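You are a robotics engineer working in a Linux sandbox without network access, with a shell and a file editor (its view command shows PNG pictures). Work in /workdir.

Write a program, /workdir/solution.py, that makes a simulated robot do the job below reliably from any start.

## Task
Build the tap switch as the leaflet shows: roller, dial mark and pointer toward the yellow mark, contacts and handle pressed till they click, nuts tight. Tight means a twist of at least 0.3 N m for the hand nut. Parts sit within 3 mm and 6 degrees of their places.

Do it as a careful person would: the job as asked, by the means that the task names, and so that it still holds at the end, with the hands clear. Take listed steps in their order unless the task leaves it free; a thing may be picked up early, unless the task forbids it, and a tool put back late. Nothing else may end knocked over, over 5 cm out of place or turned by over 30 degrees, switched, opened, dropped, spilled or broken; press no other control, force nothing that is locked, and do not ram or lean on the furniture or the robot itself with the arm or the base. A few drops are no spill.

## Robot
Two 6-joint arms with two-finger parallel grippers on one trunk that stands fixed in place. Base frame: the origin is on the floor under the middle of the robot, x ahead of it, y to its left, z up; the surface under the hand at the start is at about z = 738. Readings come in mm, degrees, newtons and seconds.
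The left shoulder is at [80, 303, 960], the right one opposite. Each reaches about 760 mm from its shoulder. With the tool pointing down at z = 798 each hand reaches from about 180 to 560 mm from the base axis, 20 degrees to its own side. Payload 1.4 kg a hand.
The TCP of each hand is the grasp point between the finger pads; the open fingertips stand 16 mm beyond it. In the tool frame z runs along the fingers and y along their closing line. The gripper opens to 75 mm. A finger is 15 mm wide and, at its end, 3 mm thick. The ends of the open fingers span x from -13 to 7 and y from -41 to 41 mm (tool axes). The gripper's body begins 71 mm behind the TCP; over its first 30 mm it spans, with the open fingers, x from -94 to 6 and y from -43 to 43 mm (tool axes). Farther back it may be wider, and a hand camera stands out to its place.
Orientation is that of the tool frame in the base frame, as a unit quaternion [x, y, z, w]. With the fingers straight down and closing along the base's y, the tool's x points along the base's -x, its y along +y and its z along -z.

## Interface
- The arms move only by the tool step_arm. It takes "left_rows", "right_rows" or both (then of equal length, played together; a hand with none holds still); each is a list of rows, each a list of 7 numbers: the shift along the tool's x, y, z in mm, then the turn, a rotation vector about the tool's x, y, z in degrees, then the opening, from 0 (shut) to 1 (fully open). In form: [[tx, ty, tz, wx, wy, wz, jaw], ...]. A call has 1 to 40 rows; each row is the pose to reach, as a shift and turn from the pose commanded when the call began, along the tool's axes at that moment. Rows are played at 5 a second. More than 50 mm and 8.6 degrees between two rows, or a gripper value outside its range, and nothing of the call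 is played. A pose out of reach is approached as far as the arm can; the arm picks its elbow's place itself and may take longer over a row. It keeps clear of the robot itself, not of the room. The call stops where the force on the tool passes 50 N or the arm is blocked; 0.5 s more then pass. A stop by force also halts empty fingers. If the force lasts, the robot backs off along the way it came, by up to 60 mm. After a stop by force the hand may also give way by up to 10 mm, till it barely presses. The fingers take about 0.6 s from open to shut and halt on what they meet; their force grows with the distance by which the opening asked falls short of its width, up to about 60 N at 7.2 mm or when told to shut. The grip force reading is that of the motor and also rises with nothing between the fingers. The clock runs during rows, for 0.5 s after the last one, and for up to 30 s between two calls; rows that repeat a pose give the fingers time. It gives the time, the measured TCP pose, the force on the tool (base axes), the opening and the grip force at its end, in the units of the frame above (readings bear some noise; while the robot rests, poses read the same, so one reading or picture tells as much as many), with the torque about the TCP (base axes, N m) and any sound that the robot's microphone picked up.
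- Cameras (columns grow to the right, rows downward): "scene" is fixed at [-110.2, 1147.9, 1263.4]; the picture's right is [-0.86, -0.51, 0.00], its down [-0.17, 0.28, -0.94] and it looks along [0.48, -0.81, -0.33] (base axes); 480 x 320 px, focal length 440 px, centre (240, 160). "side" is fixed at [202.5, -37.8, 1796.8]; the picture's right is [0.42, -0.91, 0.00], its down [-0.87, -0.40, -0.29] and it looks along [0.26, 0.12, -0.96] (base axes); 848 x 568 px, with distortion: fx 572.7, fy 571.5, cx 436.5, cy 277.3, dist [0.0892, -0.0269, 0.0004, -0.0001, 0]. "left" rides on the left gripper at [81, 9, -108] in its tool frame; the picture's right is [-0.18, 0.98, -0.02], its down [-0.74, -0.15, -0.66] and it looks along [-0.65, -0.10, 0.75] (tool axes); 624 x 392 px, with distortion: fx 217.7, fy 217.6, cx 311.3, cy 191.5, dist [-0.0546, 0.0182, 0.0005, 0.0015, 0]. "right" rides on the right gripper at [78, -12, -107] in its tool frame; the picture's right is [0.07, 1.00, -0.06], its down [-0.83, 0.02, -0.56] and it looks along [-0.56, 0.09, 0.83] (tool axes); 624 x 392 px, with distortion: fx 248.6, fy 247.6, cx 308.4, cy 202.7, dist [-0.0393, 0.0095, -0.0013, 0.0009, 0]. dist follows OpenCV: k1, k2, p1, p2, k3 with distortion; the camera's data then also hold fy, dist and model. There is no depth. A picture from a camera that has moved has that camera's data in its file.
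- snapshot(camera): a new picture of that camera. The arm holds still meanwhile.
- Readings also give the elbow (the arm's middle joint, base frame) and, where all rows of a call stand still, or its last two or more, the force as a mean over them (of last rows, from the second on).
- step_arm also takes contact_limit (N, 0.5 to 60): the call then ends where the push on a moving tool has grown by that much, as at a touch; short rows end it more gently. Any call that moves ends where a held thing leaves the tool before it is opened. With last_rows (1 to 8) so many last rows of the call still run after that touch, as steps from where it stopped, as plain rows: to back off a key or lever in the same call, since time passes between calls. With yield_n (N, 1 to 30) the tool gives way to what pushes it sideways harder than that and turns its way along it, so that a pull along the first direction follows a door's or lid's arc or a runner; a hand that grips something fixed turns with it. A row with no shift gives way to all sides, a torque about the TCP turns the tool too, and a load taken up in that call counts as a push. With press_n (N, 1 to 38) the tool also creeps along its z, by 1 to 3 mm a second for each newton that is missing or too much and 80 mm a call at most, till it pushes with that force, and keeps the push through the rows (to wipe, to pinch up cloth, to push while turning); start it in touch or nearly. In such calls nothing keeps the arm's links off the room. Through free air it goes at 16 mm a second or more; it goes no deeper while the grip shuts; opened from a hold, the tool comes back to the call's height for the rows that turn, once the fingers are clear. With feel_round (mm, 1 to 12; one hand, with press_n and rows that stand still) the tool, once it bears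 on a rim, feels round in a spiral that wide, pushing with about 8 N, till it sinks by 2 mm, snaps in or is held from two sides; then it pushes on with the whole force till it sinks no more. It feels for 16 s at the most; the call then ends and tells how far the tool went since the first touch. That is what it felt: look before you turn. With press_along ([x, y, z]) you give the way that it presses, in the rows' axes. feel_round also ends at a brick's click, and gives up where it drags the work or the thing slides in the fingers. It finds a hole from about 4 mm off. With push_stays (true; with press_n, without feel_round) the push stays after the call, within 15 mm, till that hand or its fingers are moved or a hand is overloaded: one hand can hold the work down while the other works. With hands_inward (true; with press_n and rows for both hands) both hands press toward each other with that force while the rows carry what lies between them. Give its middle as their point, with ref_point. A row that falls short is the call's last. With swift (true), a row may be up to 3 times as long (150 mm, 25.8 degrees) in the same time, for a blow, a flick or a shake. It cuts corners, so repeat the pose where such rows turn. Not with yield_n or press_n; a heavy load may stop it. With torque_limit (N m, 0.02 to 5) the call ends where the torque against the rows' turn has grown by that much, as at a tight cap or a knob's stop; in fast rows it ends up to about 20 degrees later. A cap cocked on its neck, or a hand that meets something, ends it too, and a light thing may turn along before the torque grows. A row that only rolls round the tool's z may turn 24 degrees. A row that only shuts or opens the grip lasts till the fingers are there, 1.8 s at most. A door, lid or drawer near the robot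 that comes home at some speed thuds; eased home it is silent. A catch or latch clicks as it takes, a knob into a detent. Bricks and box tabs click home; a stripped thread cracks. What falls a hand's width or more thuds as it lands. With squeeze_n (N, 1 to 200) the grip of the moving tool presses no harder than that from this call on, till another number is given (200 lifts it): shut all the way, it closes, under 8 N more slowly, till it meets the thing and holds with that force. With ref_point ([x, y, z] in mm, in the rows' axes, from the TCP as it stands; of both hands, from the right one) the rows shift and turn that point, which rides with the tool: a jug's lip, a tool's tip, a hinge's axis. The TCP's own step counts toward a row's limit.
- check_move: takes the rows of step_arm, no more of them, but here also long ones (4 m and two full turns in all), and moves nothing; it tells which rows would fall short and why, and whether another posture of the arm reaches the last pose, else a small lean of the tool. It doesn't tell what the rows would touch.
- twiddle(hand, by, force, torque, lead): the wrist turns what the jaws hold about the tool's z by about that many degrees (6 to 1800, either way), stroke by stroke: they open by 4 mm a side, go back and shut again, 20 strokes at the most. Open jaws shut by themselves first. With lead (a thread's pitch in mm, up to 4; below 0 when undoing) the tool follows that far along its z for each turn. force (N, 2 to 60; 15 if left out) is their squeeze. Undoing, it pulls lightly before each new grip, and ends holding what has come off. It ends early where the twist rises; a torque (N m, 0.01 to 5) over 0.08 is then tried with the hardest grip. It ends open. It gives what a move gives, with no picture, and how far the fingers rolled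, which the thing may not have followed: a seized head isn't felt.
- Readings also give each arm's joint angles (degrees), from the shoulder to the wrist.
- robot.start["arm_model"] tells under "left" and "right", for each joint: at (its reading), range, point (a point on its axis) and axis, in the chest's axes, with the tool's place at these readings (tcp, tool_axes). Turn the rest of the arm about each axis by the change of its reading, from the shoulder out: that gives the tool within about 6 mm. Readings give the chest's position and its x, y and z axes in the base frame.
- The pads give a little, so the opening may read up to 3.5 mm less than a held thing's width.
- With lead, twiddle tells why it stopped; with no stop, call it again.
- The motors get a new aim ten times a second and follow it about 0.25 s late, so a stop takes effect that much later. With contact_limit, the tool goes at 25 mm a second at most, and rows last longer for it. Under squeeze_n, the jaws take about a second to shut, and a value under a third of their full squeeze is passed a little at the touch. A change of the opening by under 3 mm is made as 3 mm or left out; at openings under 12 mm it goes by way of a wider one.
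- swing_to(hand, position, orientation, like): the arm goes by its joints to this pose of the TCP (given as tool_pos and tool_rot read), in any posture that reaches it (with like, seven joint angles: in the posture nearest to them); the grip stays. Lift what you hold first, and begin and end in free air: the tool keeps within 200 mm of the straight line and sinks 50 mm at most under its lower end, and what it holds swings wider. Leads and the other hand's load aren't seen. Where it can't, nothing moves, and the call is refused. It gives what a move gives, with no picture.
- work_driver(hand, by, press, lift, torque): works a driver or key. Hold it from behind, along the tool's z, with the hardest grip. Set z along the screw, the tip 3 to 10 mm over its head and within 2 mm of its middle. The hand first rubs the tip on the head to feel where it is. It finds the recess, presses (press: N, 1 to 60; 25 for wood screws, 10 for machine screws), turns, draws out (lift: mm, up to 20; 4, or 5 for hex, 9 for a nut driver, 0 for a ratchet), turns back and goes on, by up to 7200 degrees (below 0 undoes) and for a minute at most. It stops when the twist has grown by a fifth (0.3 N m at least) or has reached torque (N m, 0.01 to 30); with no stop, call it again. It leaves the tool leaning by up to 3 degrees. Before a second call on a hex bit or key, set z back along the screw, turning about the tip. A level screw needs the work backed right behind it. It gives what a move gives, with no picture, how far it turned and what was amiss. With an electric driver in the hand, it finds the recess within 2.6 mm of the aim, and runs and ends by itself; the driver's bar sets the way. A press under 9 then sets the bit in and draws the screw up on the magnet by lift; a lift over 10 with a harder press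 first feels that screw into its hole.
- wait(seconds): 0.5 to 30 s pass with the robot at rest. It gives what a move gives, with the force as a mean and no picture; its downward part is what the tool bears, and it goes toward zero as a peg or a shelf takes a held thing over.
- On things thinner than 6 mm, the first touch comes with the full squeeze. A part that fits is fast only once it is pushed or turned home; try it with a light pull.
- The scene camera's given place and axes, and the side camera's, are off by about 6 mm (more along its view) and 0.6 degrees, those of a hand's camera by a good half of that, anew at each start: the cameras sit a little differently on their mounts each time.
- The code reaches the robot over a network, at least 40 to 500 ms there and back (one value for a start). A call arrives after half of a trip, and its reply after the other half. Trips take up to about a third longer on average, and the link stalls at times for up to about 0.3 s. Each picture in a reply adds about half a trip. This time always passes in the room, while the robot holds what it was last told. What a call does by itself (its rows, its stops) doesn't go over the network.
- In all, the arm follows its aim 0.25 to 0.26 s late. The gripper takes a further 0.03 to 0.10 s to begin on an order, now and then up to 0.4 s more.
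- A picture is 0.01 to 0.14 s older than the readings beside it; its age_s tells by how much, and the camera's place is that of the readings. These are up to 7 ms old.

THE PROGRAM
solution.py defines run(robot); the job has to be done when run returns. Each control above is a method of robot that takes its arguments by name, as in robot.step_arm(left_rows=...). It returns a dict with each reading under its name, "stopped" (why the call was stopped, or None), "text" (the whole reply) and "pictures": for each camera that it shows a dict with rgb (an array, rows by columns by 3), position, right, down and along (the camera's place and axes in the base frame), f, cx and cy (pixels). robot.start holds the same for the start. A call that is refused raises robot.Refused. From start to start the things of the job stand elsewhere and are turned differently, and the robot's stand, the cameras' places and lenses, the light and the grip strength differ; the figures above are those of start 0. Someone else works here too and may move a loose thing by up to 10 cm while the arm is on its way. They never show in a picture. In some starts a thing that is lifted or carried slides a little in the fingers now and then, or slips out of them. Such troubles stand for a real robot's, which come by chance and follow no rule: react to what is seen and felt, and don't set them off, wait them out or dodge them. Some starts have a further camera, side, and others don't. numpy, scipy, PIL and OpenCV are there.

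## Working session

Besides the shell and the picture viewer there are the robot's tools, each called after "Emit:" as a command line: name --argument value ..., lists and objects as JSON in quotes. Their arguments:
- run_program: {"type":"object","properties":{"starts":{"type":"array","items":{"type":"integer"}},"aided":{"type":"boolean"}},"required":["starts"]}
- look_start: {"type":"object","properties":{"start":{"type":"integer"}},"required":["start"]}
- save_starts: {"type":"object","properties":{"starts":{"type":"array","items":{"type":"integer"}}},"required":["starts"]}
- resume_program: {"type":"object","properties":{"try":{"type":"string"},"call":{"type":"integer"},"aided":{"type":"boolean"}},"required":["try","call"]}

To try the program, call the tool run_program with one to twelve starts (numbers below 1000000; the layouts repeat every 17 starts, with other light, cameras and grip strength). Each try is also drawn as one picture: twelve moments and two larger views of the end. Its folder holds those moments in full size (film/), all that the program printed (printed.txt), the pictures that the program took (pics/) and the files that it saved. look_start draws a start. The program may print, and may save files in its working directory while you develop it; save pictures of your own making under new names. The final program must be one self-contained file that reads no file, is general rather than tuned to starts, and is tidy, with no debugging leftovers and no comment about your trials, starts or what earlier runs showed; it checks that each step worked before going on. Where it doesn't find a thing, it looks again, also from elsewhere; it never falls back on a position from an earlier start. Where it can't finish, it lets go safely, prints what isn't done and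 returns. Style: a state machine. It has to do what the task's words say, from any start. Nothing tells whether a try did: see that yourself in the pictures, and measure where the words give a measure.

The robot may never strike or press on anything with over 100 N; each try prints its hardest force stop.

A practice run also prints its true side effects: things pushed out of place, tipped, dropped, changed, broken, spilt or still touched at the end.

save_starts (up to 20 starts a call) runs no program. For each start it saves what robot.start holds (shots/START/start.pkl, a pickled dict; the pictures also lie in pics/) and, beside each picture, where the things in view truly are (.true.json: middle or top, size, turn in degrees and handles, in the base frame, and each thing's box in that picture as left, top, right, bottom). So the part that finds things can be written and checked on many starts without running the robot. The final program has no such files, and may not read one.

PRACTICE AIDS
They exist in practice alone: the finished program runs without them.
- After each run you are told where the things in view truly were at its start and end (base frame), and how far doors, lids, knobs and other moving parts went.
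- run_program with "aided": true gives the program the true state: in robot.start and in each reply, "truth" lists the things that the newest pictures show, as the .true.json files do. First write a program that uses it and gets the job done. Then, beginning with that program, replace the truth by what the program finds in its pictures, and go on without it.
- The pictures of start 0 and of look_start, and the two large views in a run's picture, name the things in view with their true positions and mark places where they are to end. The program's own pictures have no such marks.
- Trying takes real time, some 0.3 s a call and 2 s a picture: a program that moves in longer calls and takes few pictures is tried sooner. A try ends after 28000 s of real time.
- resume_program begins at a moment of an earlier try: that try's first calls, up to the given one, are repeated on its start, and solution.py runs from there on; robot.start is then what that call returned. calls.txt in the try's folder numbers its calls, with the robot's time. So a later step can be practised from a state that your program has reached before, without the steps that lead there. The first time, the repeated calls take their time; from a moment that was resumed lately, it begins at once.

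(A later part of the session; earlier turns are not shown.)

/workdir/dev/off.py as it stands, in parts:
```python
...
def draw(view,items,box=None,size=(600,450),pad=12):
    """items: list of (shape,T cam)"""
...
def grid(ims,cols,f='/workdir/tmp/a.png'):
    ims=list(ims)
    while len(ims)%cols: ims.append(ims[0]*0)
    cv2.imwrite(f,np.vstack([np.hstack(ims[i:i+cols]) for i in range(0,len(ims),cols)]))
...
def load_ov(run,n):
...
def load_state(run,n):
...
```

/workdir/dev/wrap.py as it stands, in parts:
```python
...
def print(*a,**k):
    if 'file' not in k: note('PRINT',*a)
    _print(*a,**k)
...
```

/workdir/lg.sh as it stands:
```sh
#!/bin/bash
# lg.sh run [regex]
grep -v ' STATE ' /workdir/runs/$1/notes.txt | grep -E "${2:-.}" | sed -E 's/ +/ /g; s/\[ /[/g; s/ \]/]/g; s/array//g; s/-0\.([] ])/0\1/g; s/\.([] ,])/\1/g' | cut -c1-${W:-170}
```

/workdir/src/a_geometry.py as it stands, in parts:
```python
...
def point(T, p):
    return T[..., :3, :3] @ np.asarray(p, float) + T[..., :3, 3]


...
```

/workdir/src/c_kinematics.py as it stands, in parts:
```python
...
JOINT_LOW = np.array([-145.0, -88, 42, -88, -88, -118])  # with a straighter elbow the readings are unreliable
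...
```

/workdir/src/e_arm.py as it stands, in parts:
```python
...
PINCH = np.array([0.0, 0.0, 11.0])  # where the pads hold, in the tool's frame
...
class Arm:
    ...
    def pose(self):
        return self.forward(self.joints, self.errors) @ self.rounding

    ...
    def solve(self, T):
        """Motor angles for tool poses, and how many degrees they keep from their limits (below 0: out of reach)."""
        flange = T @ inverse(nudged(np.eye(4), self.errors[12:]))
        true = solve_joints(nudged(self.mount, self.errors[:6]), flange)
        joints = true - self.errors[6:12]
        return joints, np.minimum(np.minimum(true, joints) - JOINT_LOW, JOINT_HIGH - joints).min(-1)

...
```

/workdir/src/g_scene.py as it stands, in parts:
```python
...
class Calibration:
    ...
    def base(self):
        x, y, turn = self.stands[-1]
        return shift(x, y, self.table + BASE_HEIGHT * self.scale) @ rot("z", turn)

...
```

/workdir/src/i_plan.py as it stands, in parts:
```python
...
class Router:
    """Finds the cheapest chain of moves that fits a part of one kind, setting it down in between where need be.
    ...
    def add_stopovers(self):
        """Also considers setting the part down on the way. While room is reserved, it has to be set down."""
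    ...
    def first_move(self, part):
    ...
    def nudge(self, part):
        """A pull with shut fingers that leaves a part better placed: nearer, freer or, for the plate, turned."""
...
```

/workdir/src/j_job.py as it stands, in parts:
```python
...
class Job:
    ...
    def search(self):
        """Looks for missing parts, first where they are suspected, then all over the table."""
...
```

Emit:
run_program --starts '[34,35,38,42,44,49,16]' --aided true

```text
start 34: the program ran to its end; ended at 545 s after 272 calls; force stops 0; side effects: none; picture: runs/025_start34/film.png
truly, at the start (base frame, mm): tap switch base middle [348.0, 56.0, 788.0], turned -5.0 degrees; rotor middle [444.0, 317.0, 774.0], turned 35.0 degrees; spacer middle [474.0, 206.0, 762.0], turned 33.0 degrees; spacer middle [651.0, 394.0, 762.0], turned -96.0 degrees; dial plate middle [620.0, -209.0, 757.0], turned -87.0 degrees; fixed contact middle [512.0, 30.0, 746.0], turned -24.0 degrees; fixed contact middle [593.0, 98.0, 746.0], turned 93.0 degrees; fixed contact middle [496.0, 265.0, 746.0], turned 99.0 degrees; fixed contact middle [761.0, -179.0, 746.0], turned 177.0 degrees; fixed contact middle [378.0, 303.0, 746.0], turned -84.0 degrees; fixed contact middle [445.0, 252.0, 746.0], turned 118.0 degrees; hand nut middle [316.0, -211.0, 748.0], turned -130.0 degrees; hand nut middle [478.0, 472.0, 748.0], turned 45.0 degrees; pointer handle middle [410.0, -286.0, 751.0], turned -3.0 degrees
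truly, at the end (base frame, mm): tap switch base middle [305.0, -1.0, 788.0], turned 21.0 degrees; rotor middle [444.0, 317.0, 774.0], turned 35.0 degrees; spacer middle [474.0, 206.0, 762.0], turned 33.0 degrees; spacer middle [651.0, 394.0, 762.0], turned -96.0 degrees; dial plate middle [620.0, -209.0, 757.0], turned -87.0 degrees; fixed contact middle [299.0, -39.0, 780.0], turned 128.0 degrees; fixed contact middle [341.0, 13.0, 780.0], turned -141.0 degrees; fixed contact middle [269.0, -15.0, 780.0], turned 49.0 degrees; fixed contact middle [761.0, -179.0, 746.0], turned 177.0 degrees; fixed contact middle [275.0, 23.0, 780.0], turned 62.0 degrees; fixed contact middle [311.0, 37.0, 780.0], turned -118.0 degrees; hand nut middle [316.0, -211.0, 748.0], turned -130.0 degrees; hand nut middle [478.0, 472.0, 748.0], turned 45.0 degrees; pointer handle middle [410.0, -286.0, 751.0], turned -3.0 degrees
Not done: 1 x contact not fitted.
Not done: 1 x rotor not fitted.
Not done: 2 x spacer not fitted.
Not done: 1 x dial plate not fitted.
Not done: 2 x hand nut not fitted.
Not done: 1 x handle not fitted.

start 35: the program ran to its end; ended at 241 s after 107 calls; force stops 0; side effects: none; picture: runs/025_start35/film.png
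truly, at the start (base frame, mm): tap switch base middle [540.0, -12.0, 793.0], turned -91.0 degrees; rotor middle [528.0, 187.0, 780.0], turned 167.0 degrees; spacer middle [382.0, 35.0, 769.0], turned -157.0 degrees; spacer middle [605.0, 271.0, 769.0], turned 79.0 degrees; dial plate middle [652.0, -269.0, 766.0], turned -84.0 degrees; fixed contact middle [613.0, 102.0, 755.0], turned 141.0 degrees; fixed contact middle [317.0, 227.0, 755.0], turned 0.0 degrees; fixed contact middle [431.0, 171.0, 755.0], turned -30.0 degrees; fixed contact middle [693.0, 97.0, 755.0], turned 146.0 degrees; fixed contact middle [547.0, 125.0, 755.0], turned -4.0 degrees; fixed contact middle [484.0, 240.0, 755.0], turned 3.0 degrees; hand nut middle [553.0, -248.0, 757.0], turned 156.0 degrees; hand nut middle [422.0, -99.0, 757.0], turned 15.0 degrees; pointer handle middle [381.0, -22.0, 760.0], turned -166.0 degrees
truly, at the end (base frame, mm): tap switch base middle [351.0, 95.0, 797.0], turned 16.0 degrees; rotor middle [528.0, 187.0, 780.0], turned 167.0 degrees; spacer middle [283.0, -147.0, 769.0], turned -82.0 degrees; spacer middle [605.0, 271.0, 769.0], turned 79.0 degrees; dial plate middle [652.0, -269.0, 766.0], turned -84.0 degrees; fixed contact middle [613.0, 102.0, 755.0], turned 141.0 degrees; fixed contact middle [317.0, 227.0, 755.0], turned 0.0 degrees; fixed contact middle [432.0, 174.0, 755.0], turned 61.0 degrees; fixed contact middle [693.0, 97.0, 755.0], turned 146.0 degrees; fixed contact middle [547.0, 125.0, 755.0], turned -4.0 degrees; fixed contact middle [484.0, 240.0, 755.0], turned 3.0 degrees; hand nut middle [553.0, -248.0, 757.0], turned 156.0 degrees; hand nut middle [362.0, -148.0, 757.0], turned -61.0 degrees; pointer handle middle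 [323.0, -289.0, 760.0], turned -150.0 degrees
Not done: 6 x contact not fitted.
Not done: 1 x rotor not fitted.
Not done: 2 x spacer not fitted.
Not done: 1 x dial plate not fitted.
Not done: 2 x hand nut not fitted.
Not done: 1 x handle not fitted.

start 38: the program ran to its end; ended at 1551 s after 655 calls; force stops 0; side effects: none; picture: runs/025_start38/film.png
truly, at the start (base frame, mm): tap switch base middle [394.0, 123.0, 788.0], turned -177.0 degrees; rotor middle [347.0, -30.0, 775.0], turned 84.0 degrees; spacer middle [331.0, 308.0, 764.0], turned 76.0 degrees; spacer middle [512.0, 289.0, 764.0], turned -120.0 degrees; dial plate middle [675.0, -143.0, 760.0], turned -84.0 degrees; fixed contact middle [439.0, 278.0, 749.0], turned 173.0 degrees; fixed contact middle [581.0, 174.0, 749.0], turned -136.0 degrees; fixed contact middle [635.0, 142.0, 749.0], turned 3.0 degrees; fixed contact middle [386.0, 470.0, 749.0], turned 163.0 degrees; fixed contact middle [510.0, -135.0, 749.0], turned 110.0 degrees; fixed contact middle [553.0, 373.0, 749.0], turned 52.0 degrees; hand nut middle [497.0, 363.0, 751.0], turned 36.0 degrees; hand nut middle [682.0, 497.0, 751.0], turned 148.0 degrees; pointer handle middle [565.0, 86.0, 754.0], turned 68.0 degrees
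truly, at the end (base frame, mm): tap switch base middle [297.0, -16.0, 788.0], turned 173.0 degrees; rotor middle [298.0, -4.0, 802.0], turned 174.0 degrees; spacer middle [370.0, -25.0, 791.0], turned -154.0 degrees; spacer middle [223.0, -8.0, 791.0], turned -51.0 degrees; dial plate middle [298.0, -16.0, 817.0], turned 173.0 degrees; fixed contact middle [333.0, -20.0, 781.0], turned 162.0 degrees; fixed contact middle [311.0, -49.0, 781.0], turned -126.0 degrees; fixed contact middle [282.0, 17.0, 781.0], turned -48.0 degrees; fixed contact middle [275.0, -45.0, 781.0], turned -33.0 degrees; fixed contact middle [261.0, -12.0, 781.0], turned -51.0 degrees; fixed contact middle [318.0, 13.0, 781.0], turned -175.0 degrees; hand nut middle [370.0, -25.0, 830.0], turned -39.0 degrees; hand nut middle [223.0, -8.0, 830.0], turned -150.0 degrees; pointer handle middle [297.0, -18.0, 836.0], turned 176.0 degrees
INSERT: the base is not where it was
INSERT: the base is not where it was

start 42: the program ran to its end; ended at 653 s after 332 calls; force stops 0; side effects: ts dial is still touched; picture: runs/025_start42/film.png
truly, at the start (base frame, mm): tap switch base middle [551.0, 75.0, 782.0], turned -74.0 degrees; rotor middle [443.0, 299.0, 771.0], turned 127.0 degrees; spacer middle [351.0, 31.0, 760.0], turned 36.0 degrees; spacer middle [508.0, 510.0, 760.0], turned -125.0 degrees; dial plate middle [604.0, -147.0, 757.0], turned -104.0 degrees; fixed contact middle [455.0, 467.0, 746.0], turned 36.0 degrees; fixed contact middle [461.0, -69.0, 746.0], turned 106.0 degrees; fixed contact middle [385.0, 174.0, 746.0], turned -174.0 degrees; fixed contact middle [439.0, 376.0, 746.0], turned -55.0 degrees; fixed contact middle [383.0, -204.0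, 746.0], turned 93.0 degrees; fixed contact middle [596.0, 290.0, 746.0], turned 75.0 degrees; hand nut middle [466.0, 405.0, 748.0], turned 178.0 degrees; hand nut middle [511.0, 401.0, 748.0], turned -95.0 degrees; pointer handle middle [744.0, -101.0, 751.0], turned -152.0 degrees
truly, at the end (base frame, mm): tap switch base middle [326.0, 14.0, 782.0], turned -157.0 degrees; rotor middle [321.0, 25.0, 796.0], turned -156.0 degrees; spacer middle [263.0, -14.0, 785.0], turned -55.0 degrees; spacer middle [389.0, 41.0, 785.0], turned 2.0 degrees; dial plate middle [430.0, -151.0, 771.0], turned -106.0 degrees; fixed contact middle [330.0, 47.0, 776.0], turned 67.0 degrees; fixed contact middle [322.0, -20.0, 776.0], turned 115.0 degrees; fixed contact middle [353.0, -6.0, 776.0], turned -120.0 degrees; fixed contact middle [299.0, 34.0, 776.0], turned -110.0 degrees; fixed contact middle [295.0, 0.0, 776.0], turned -37.0 degrees; fixed contact middle [357.0, 27.0, 776.0], turned -113.0 degrees; hand nut middle [466.0, 405.0, 748.0], turned 178.0 degrees; hand nut middle [511.0, 401.0, 748.0], turned -95.0 degrees; pointer handle middle [744.0, -101.0, 751.0], turned -152.0 degrees
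s.T,
                  ~~~^^^^^^^^^^^^^^^^^^^^^^^^^^^^^^^^^^^^^^^^^^^^^^^^^^^^^^^^^^^^^^^^^^^^
                      [(gripper(round(arm.width)), arm.pose)], slide)
                      ^^^^^^^^^^^^^^^^^^^^^^^^^^^^^^^^^^^^^^^^^^^^^^^
  File "solution.py", line 1719, in fit
    return _fit(view,shape,T,doubt,screens,*a,**k)
  File "solution.py", line 415, in fit
    outline = Outline(view, shape, nudged(T, values), screens, 1000 if reach else 150)
  File "solution.py", line 333, in __init__
    points, tangents, tones = shape.contours(eye, spacing * length(eye - shape.middle) / view.focal[0])
                              ~~~~~~~~~~~~~~^^^^^^^^^^^^^^^^^^^^^^^^^^^^^^^^^^^^^^^^^^^^^^^^^^^^^^^^^^^
  File "solution.py", line 189, in contours
    points, tangents = (np.vstack(column) for column in zip(*samples))
    ^^^^^^^^^^^^^^^^
ValueError: not enough values to unpack (expected 2, got 0)

start 44: the program ran to its end; ended at 1698 s after 857 calls; force stops 0; side effects: none; picture: runs/025_start44/film.png
truly, at the start (base frame, mm): tap switch base middle [652.0, -41.0, 793.0], turned -103.0 degrees; rotor middle [582.0, 204.0, 779.0], turned 9.0 degrees; spacer middle [444.0, -332.0, 767.0], turned -2.0 degrees; spacer middle [491.0, 209.0, 767.0], turned -126.0 degrees; dial plate middle [702.0, -303.0, 762.0], turned -77.0 degrees; fixed contact middle [490.0, -106.0, 751.0], turned -25.0 degrees; fixed contact middle [435.0, -180.0, 751.0], turned 19.0 degrees; fixed contact middle [616.0, 162.0, 751.0], turned 113.0 degrees; fixed contact middle [719.0, 131.0, 751.0], turned -155.0 degrees; fixed contact middle [396.0, -391.0, 751.0], turned -94.0 degrees; fixed contact middle [540.0, 28.0, 751.0], turned 173.0 degrees; hand nut middle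 [463.0, 95.0, 753.0], turned -34.0 degrees; hand nut middle [479.0, 257.0, 753.0], turned -141.0 degrees; pointer handle middle [567.0, -341.0, 756.0], turned 65.0 degrees
truly, at the end (base frame, mm): tap switch base middle [342.0, 1.0, 793.0], turned 172.0 degrees; rotor middle [344.0, 15.0, 808.0], turned 172.0 degrees; spacer middle [421.0, -9.0, 796.0], turned -162.0 degrees; spacer middle [262.0, 11.0, 796.0], turned 14.0 degrees; dial plate middle [341.0, 0.0, 824.0], turned 172.0 degrees; fixed contact middle [318.0, -30.0, 785.0], turned -19.0 degrees; fixed contact middle [357.0, -35.0, 785.0], turned -20.0 degrees; fixed contact middle [366.0, 32.0, 785.0], turned -27.0 degrees; fixed contact middle [380.0, -4.0, 785.0], turned 173.0 degrees; fixed contact middle [304.0, 6.0, 785.0], turned 11.0 degrees; fixed contact middle [327.0, 37.0, 785.0], turned -108.0 degrees; hand nut middle [263.0, 12.0, 838.0], turned -13.0 degrees; hand nut middle [421.0, -9.0, 838.0], turned 178.0 degrees; pointer handle middle [342.0, -1.0, 844.0], turned 174.0 degrees
TOW: the right hand lost its hold
SET_DOWN: the right hand lost its hold

start 49: the program ran to its end; ended at 1245 s after 579 calls; force stops 0; side effects: none; picture: runs/025_start49/film.png
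truly, at the start (base frame, mm): tap switch base middle [567.0, -27.0, 790.0], turned 51.0 degrees; rotor middle [451.0, 252.0, 778.0], turned -140.0 degrees; spacer middle [360.0, 90.0, 767.0], turned -174.0 degrees; spacer middle [459.0, -308.0, 767.0], turned 111.0 degrees; dial plate middle [632.0, -250.0, 763.0], turned -87.0 degrees; fixed contact middle [513.0, 178.0, 752.0], turned -87.0 degrees; fixed contact middle [353.0, 44.0, 752.0], turned 142.0 degrees; fixed contact middle [539.0, -257.0, 752.0], turned -59.0 degrees; fixed contact middle [581.0, 223.0, 752.0], turned 107.0 degrees; fixed contact middle [398.0, 197.0, 752.0], turned -43.0 degrees; fixed contact middle [732.0, 330.0, 752.0], turned -143.0 degrees; hand nut middle [555.0, 265.0, 754.0], turned -175.0 degrees; hand nut middle [641.0, 254.0, 754.0], turned 106.0 degrees; pointer handle middle [440.0, -186.0, 757.0], turned 23.0 degrees
truly, at the end (base frame, mm): tap switch base middle [336.0, -6.0, 790.0], turned -57.0 degrees; rotor middle [326.0, -13.0, 804.0], turned -57.0 degrees; spacer middle [297.0, 53.0, 793.0], turned 37.0 degrees; spacer middle [375.0, -65.0, 793.0], turned 102.0 degrees; dial plate middle [335.0, -6.0, 818.0], turned -57.0 degrees; fixed contact middle [352.0, 25.0, 783.0], turned 8.0 degrees; fixed contact middle [317.0, 23.0, 783.0], turned -86.0 degrees; fixed contact middle [371.0, -4.0, 783.0], turned -117.0 degrees; fixed contact middle [301.0, -8.0, 783.0], turned 4.0 degrees; fixed contact middle [320.0, -37.0, 783.0], turned 149.0 degrees; fixed contact middle [355.0, -35.0, 783.0], turned 88.0 degrees; hand nut middle [297.0, 54.0, 830.0], turned 161.0 degrees; hand nut middle [375.0, -66.0, 830.0], turned -12.0 degrees; pointer handle middle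 [337.0, -5.0, 836.0], turned -55.0 degrees
INSERT: the right hand lost its hold

start 16: the program ran to its end; ended at 1444 s after 660 calls; force stops 0; side effects: none; picture: runs/025_start16/film.png
truly, at the start (base frame, mm): tap switch base middle [521.0, -30.0, 788.0], turned -91.0 degrees; rotor middle [603.0, 156.0, 775.0], turned 177.0 degrees; spacer middle [656.0, -65.0, 763.0], turned -163.0 degrees; spacer middle [382.0, 43.0, 763.0], turned -94.0 degrees; dial plate middle [592.0, -314.0, 758.0], turned -108.0 degrees; fixed contact middle [402.0, 119.0, 747.0], turned -177.0 degrees; fixed contact middle [480.0, 275.0, 747.0], turned -125.0 degrees; fixed contact middle [551.0, 111.0, 747.0], turned 57.0 degrees; fixed contact middle [542.0, 335.0, 747.0], turned -139.0 degrees; fixed contact middle [685.0, 20.0, 747.0], turned 135.0 degrees; fixed contact middle [542.0, 247.0, 747.0], turned 15.0 degrees; hand nut middle [419.0, 0.0, 749.0], turned -26.0 degrees; hand nut middle [508.0, -222.0, 749.0], turned -90.0 degrees; pointer handle middle [460.0, -191.0, 752.0], turned -7.0 degrees
truly, at the end (base frame, mm): tap switch base middle [321.0, 24.0, 788.0], turned -51.0 degrees; rotor middle [311.0, 16.0, 804.0], turned -51.0 degrees; spacer middle [371.0, -37.0, 791.0], turned -66.0 degrees; spacer middle [272.0, 86.0, 791.0], turned -29.0 degrees; dial plate middle [320.0, 25.0, 819.0], turned -51.0 degrees; fixed contact middle [297.0, 54.0, 781.0], turned 79.0 degrees; fixed contact middle [359.0, 30.0, 781.0], turned -134.0 degrees; fixed contact middle [335.0, 60.0, 781.0], turned 11.0 degrees; fixed contact middle [284.0, 18.0, 781.0], turned 26.0 degrees; fixed contact middle [308.0, -11.0, 781.0], turned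 -10.0 degrees; fixed contact middle [345.0, -5.0, 781.0], turned -9.0 degrees; hand nut middle [272.0, 85.0, 832.0], turned 137.0 degrees; hand nut middle [370.0, -37.0, 832.0], turned -168.0 degrees; pointer handle middle [323.0, 26.0, 839.0], turned -50.0 degrees
SET_DOWN: the left hand lost its hold
INSERT: the base is not where it was
INSERT: the base is not where it was
```

```bash
cd /workdir; W=140 ./lg.sh 025_start35 | tail -14 | grep -v "Not done"; awk '$1>=83 && $1<=92' runs/025_start35/texts.txt | cut -c1-120; echo; W=140 ./lg.sh 025_start42 | grep -B5 Traceback | head -6;  for r in 34 38 42 44 49 16; do ./lg.sh 025_start$r 'towed' | cut -d' ' -f4- | cut -c1-60 | xargs; done
```

```text
81 172s base 72.9 20.2 [-2.2 1.8 -0.5 -0.3 0.1 0.2] [ov7]
84 181s towed [36 29.2 13.9 6.4 -8.4 -0.4] 7.5
85 184s towed [25.5 22.7 13.5 6.5 -6.5 0.9] 7.3 [325 0] -19.7
105 229s base [341.2 94] 83.9 [352.3 95 775.6] [84.9 0.6] [True False]
105 229s base [341.2 94] 85.2 [352.3 94.7 778] [53.7 7.4] [True True]
105 229s calibrated 8 8 96.7 747.4 [349.7 94.9 15.8] [-3.7 1.6 -4.8 -0.2 -0.7 -0.2 -0.1 0.6 0 -0.5 0.6 -3.2 0.7 0.2 -2 0.2 -0.1 0] [3.7 -1.6
105 229s refresh contact 80.7 100.0 [-26.2 0 0 0 0 179.8]
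107 241s cpu 18.1 MB 205
83 174.9 step_arm {'right_rows': 2, 'squeeze_n': 200} [536.6, 61.4, 835.6] 7.0 [-0.5, -0.3, 0.2]   {}
84 180.9 step_arm {'right_rows': 26} [297.3, 57.4, 849.0] 7.5 [9.1, 10.2, 0.7]   {}
85 183.7 step_arm {'right_rows': 11} [286.7, 50.9, 848.3] 7.3 [7.6, 9.3, 1.6]   {}
86 184.9 step_arm {'right_rows': 3} [292.7, 53.2, 848.9] 7.3 [0.5, 3.8, -0.4]   {}
87 186.2 step_arm {'right_rows': 2} [290.2, 52.5, 849.0] 22.3 [0.4, -0.4, -0.8]   {}
88 187.6 step_arm {'right_rows': 4} [291.0, 51.0, 893.5] 22.3 [3.0, 1.4, 0.3]   {}
89 190.2 step_arm {'right_rows': 10} [371.1, 7.9, 915.7] 75.0 [0.9, -0.3, 0.2]   {}
91 196.4 step_arm {'right_rows': 27} [286.8, 8.3, 903.2] 75.0 [0.0, 0.2, -0.4]   {}

[-3.1 -5.8 -3.1 -0.2 0.7 0.4] 7.8 [-2.8 -4 -2.8 -0.6 0.2 -0.3] 7.8 [325 0] 18.5
[10.4 5.1 -7.6 0.9 -2.8 0.3] 7.4 [-4.5 -3.8 -6.1 -0.4 1.9 -1.2] 7.4 [325 0] -139.6
[-12.1 7.1 -17.8 2.4 0.6 -1.7] 6.7 [-2.3 10.4 -6 2.6 1.6 1.5] 6.7 [325 0] -148.8
[19.5 -7.9 -3.3 -1.2 -3.1 -1.2] 7.9 [16.9 -6.4 -2.5 -1.2 -3.2 -1.7] 7.9 [325 0] 171.7 [15.5 -0.3 -0.8 0.5 -2.6 -2] 7.9 [13.5 -0.6 -1 0.4 -2.6 -0.7] 7.9 [325 0] 167.9
[5.9 -7 -2.5 -1.4 0.2 1.9] 7.2 [2.9 -1.3 -1.8 0.2 -1 -0.5] 7.3 [325 0] 0.2 [3.2 -1.8 -1.9 -0.2 -0.9 -0.2] 7.0 [3.3 -1.5 -1.5 -0.4 -0.9 -0.2] 7.0 [325 0] -51.6
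[-8.1 -2.5 -15.1 -0.6 -0.1 0.8] 7.5 [-5.4 -7.3 -9.7 -2 0 1.5] 7.5 [325 0] -20.3
```

```bash
cd /workdir && python3 - <<'EOF'
import cv2,glob,numpy as np
fs=sorted(glob.glob('runs/025_start35/lk/*.png'),key=lambda f:int(f.split('/')[-1][:-4]))[-8:]
ims=[cv2.imread(f)[::-1,::-1] for f in fs[::2]]
cv2.imwrite('tmp/a.png',np.vstack([np.hstack(ims[:2]),np.hstack(ims[2:])]))
EOF
```

```text
(no output)
```

View /workdir/tmp/a.png

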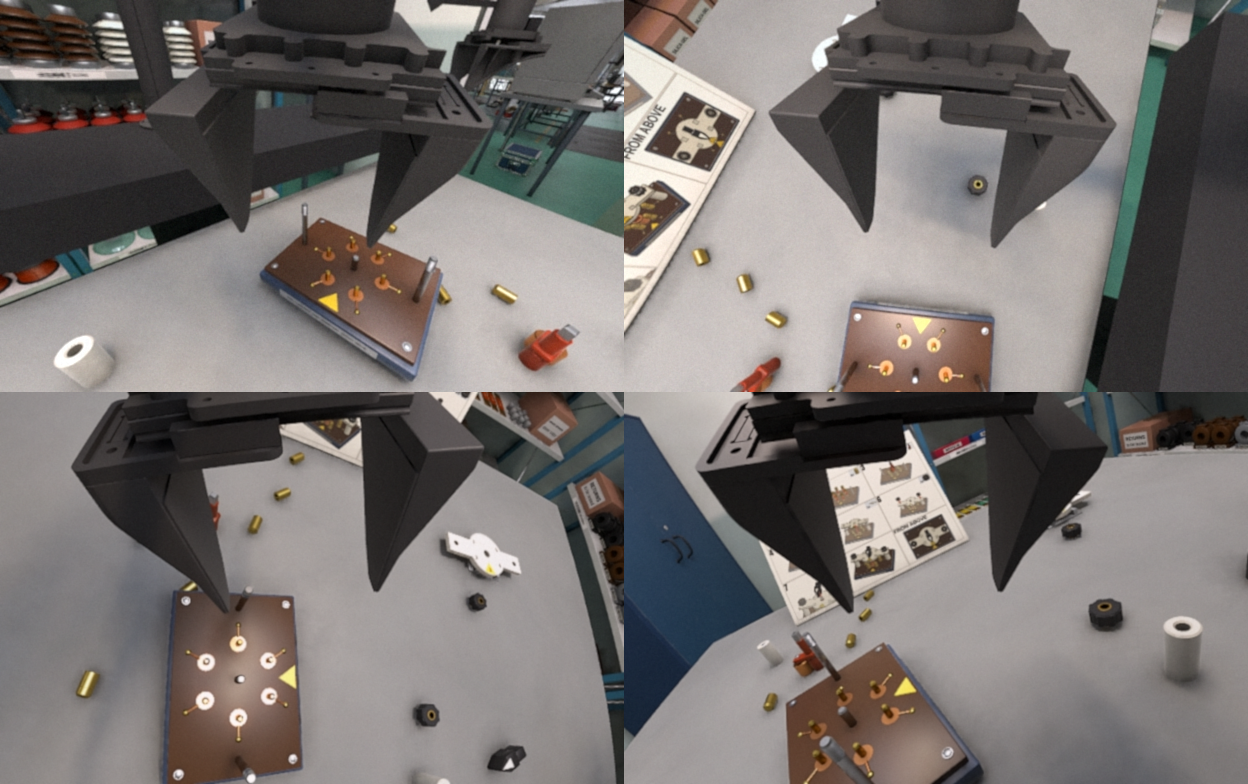

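```bash
cd /workdir; W=140 ./lg.sh 025_start34 | grep -v "Not done" | tail -4; W=140 ./lg.sh 025_start42 | grep -a -B5 "PRINT" | head -5; cat > tmp/t6.py <<'EOF'
exec(open('dev/off.py').read())
def note(*a,**k): pass
R='025_start34';n=max(int(f.split('/')[-1][:-4]) for f in glob.glob(f'runs/{R}/st/*'))
job=load_state(R,n);B=job.bench;K=B.kinds
p=[p for p in B.parts if p.kind is K.contact and p.seat is None][0];print(n,p.pose[:3,2:].T,B.table,B.calibration.scale,job.arms[1].errors)
for low in (42,38,34,30,26):
    JOINT_LOW[2]=low;r=Router(B,job.arms,K.contact,B.base.pose);r.add_stopovers();m=r.nudge(p)
    print(low,r.first_move(p).cost,m.cost,m.cost<99 and (point(m.tools,PINCH)[[0,-1]],m.arm.solve(m.tools[0])[0]))
for f in sorted(glob.glob('shots/*/pics/000_side.true.json'))[:0]: print(f)
EOF
python3 tmp/t6.py
```

```text
266 528s lower -3 [-0.1 0.2 1.4 0 -0.2 0]
266 528s tried 0 [-0.1 0.2 1.4 0 -0.2 0]
268 532s pressed 16 [355.1 13.7 794.3] snap
272 545s cpu 31.8 MB 208
322 630s tried 0 [-0.3 -0.3 -0.7 0.1 -0.2 0]
325 632s seated spacer 80.8 63.9 [-0.1 0 -0.2 0.1 -0.2 0.3] [ov47]
328 645s right dial plate Move 1.7 90.5 100.0 [603.3 -147.6 756.3] [-0.9 -2.7 0.7 0.6 -0.3 0.5] [ov48]
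329 647s down [0 0.2 0.4 -0.2 0 -0.2]
330 649s gripped 33.0 33.5 [-1.2 0.3 -2.4 0 0 0.1]
270 [[  -1.      0.04    0.  ]
 [ 792.38 -180.09  743.13]] 737.6797882964553 1.0725286317487477 [ 0.88 -1.26 -1.32  0.17 -1.42 -0.23 -0.08  1.34  0.02 -2.83  0.5  -0.28  0.52 -0.3  -0.77 -0.04 -0.14  0.02]
42 inf inf False
38 inf inf False
34 inf inf False
30 inf 16.84497736151149 (array([[ 782.55, -174.68,  747.82],
       [ 750.05, -230.97,  747.82]]), array([ 14.74,  89.17,  33.9 ,   1.87,  -4.42, -87.15]))
26 inf 10.176678105998056 (array([[ 786.91, -183.82,  747.82],
       [ 730.62, -151.32,  747.82]]), array([ 5.14, 91.03, 29.83,  4.15,  3.22, 87.95]))
```

```bash
cd /workdir && for r in 38 16; do W=120 ./lg.sh 025_start$r | grep -B2 "not where" | grep -v -E "PRINT|^--"; done; grep -h "left the tool" runs/025*/texts.txt | cut -c1-120;  W=120 ./lg.sh 025_start44 | grep -B2 -A4 "TOW:"; cat > tmp/t7.py <<'EOF'
exec(open('dev/off.py').read());import re
ims=[]
for R in '025_start38','025_start16':
    L=open(f'runs/{R}/notes.txt').readlines()
    for a,b in zip(L,L[1:]):
        if 'not where' in b:
            d=load_ov(R,re.search(r'\[ov(\d+)',a)[1]);ims.append(draw(d['v'],d['items'][-1:],size=(500,360),pad=25))
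grid(ims,2)
EOF
python3 tmp/t7.py
```

```text
472 1097s in hand 59.0 66.6 71.7 [-0.7 0.1 -0.6 0 -0.4 0] 27.5 [ov73]
472 1097s base 6.3 32.3 [-2.9 -3.1 1 0 0 -0.7] [ov74]
611 1436s in hand 76.0 77.8 85.2 [-0.9 0 0.9 0 0.7 -0.9] 21.8 [ov84]
611 1436s base 5.2 35.8 [1.1 3.9 1.4 0 -0.1 0.6] [ov85]
504 1031s in hand 62.0 64.0 72.7 [-0.9 0.1 0.8 0.1 -2 0] 28.8 [ov69]
504 1031s base 12.7 42.9 [-8.8 -7.6 3 -0.4 -0.1 -1.6] [ov70]
617 1346s in hand 74.4 78.2 84.9 [-1.1 0 1.4 0.3 1 -0.1] 22.8 [ov78]
617 1346s base 4.9 40.6 [-2.4 -0.6 -1.6 0 0.1 -0.6] [ov79]
62 131.2 step_arm {'left_rows': 13} [313.7, 219.3, 788.8] 0.2 [1.7, -1.1, -0.8] stopped in row 9 (left hand): the held t
86 176.9 step_arm {'right_rows': 15} [395.5, -21.0, 813.8] 0.0 [0.2, 0.7, 0.3] stopped in row 13 (right hand): the held 
466 958.7 step_arm {'right_rows': 23} [604.6, -295.3, 817.1] 0.0 [4.3, -0.5, 0.1] stopped in row 5 (right hand): the hel
405 802.6 step_arm {'right_rows': 16} [356.4, -170.2, 809.1] 0.0 [-1.8, -1.7, -0.5] stopped in row 4 (right hand): the h
78 157s set [-0.4 -0.8 0.4 -0.2 0 0] [300 140 738] [-0.4 -0.8 0.4 -0.2 0 0]
83 170s base 76.9 96.8 [-0.3 0.6 0 0.4 -0.1 0] [ov7]
86 177s PRINT TOW: the right hand lost its hold
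99 211s base [588.3 -42] 85.8 [577.6 -59.3 767.6] [82.9 6.6] [True True]
99 211s calibrated 5 5 107.6 737.5 [577.1 -58.2 -147.3] [-1.7 3.8 -0.1 0.3 -1.2 0 0 1.8 0.2 -1.6 -2.7 -4.5 0.3 0 -0.8 0.
99 211s refresh contact 87.6 100.0 [-24.5 -8.3 0 0 0 178.5]
102 226s base 87.1 100.0 [-2.8 1.1 -1.6 0 0.2 0.2] [ov8]
```

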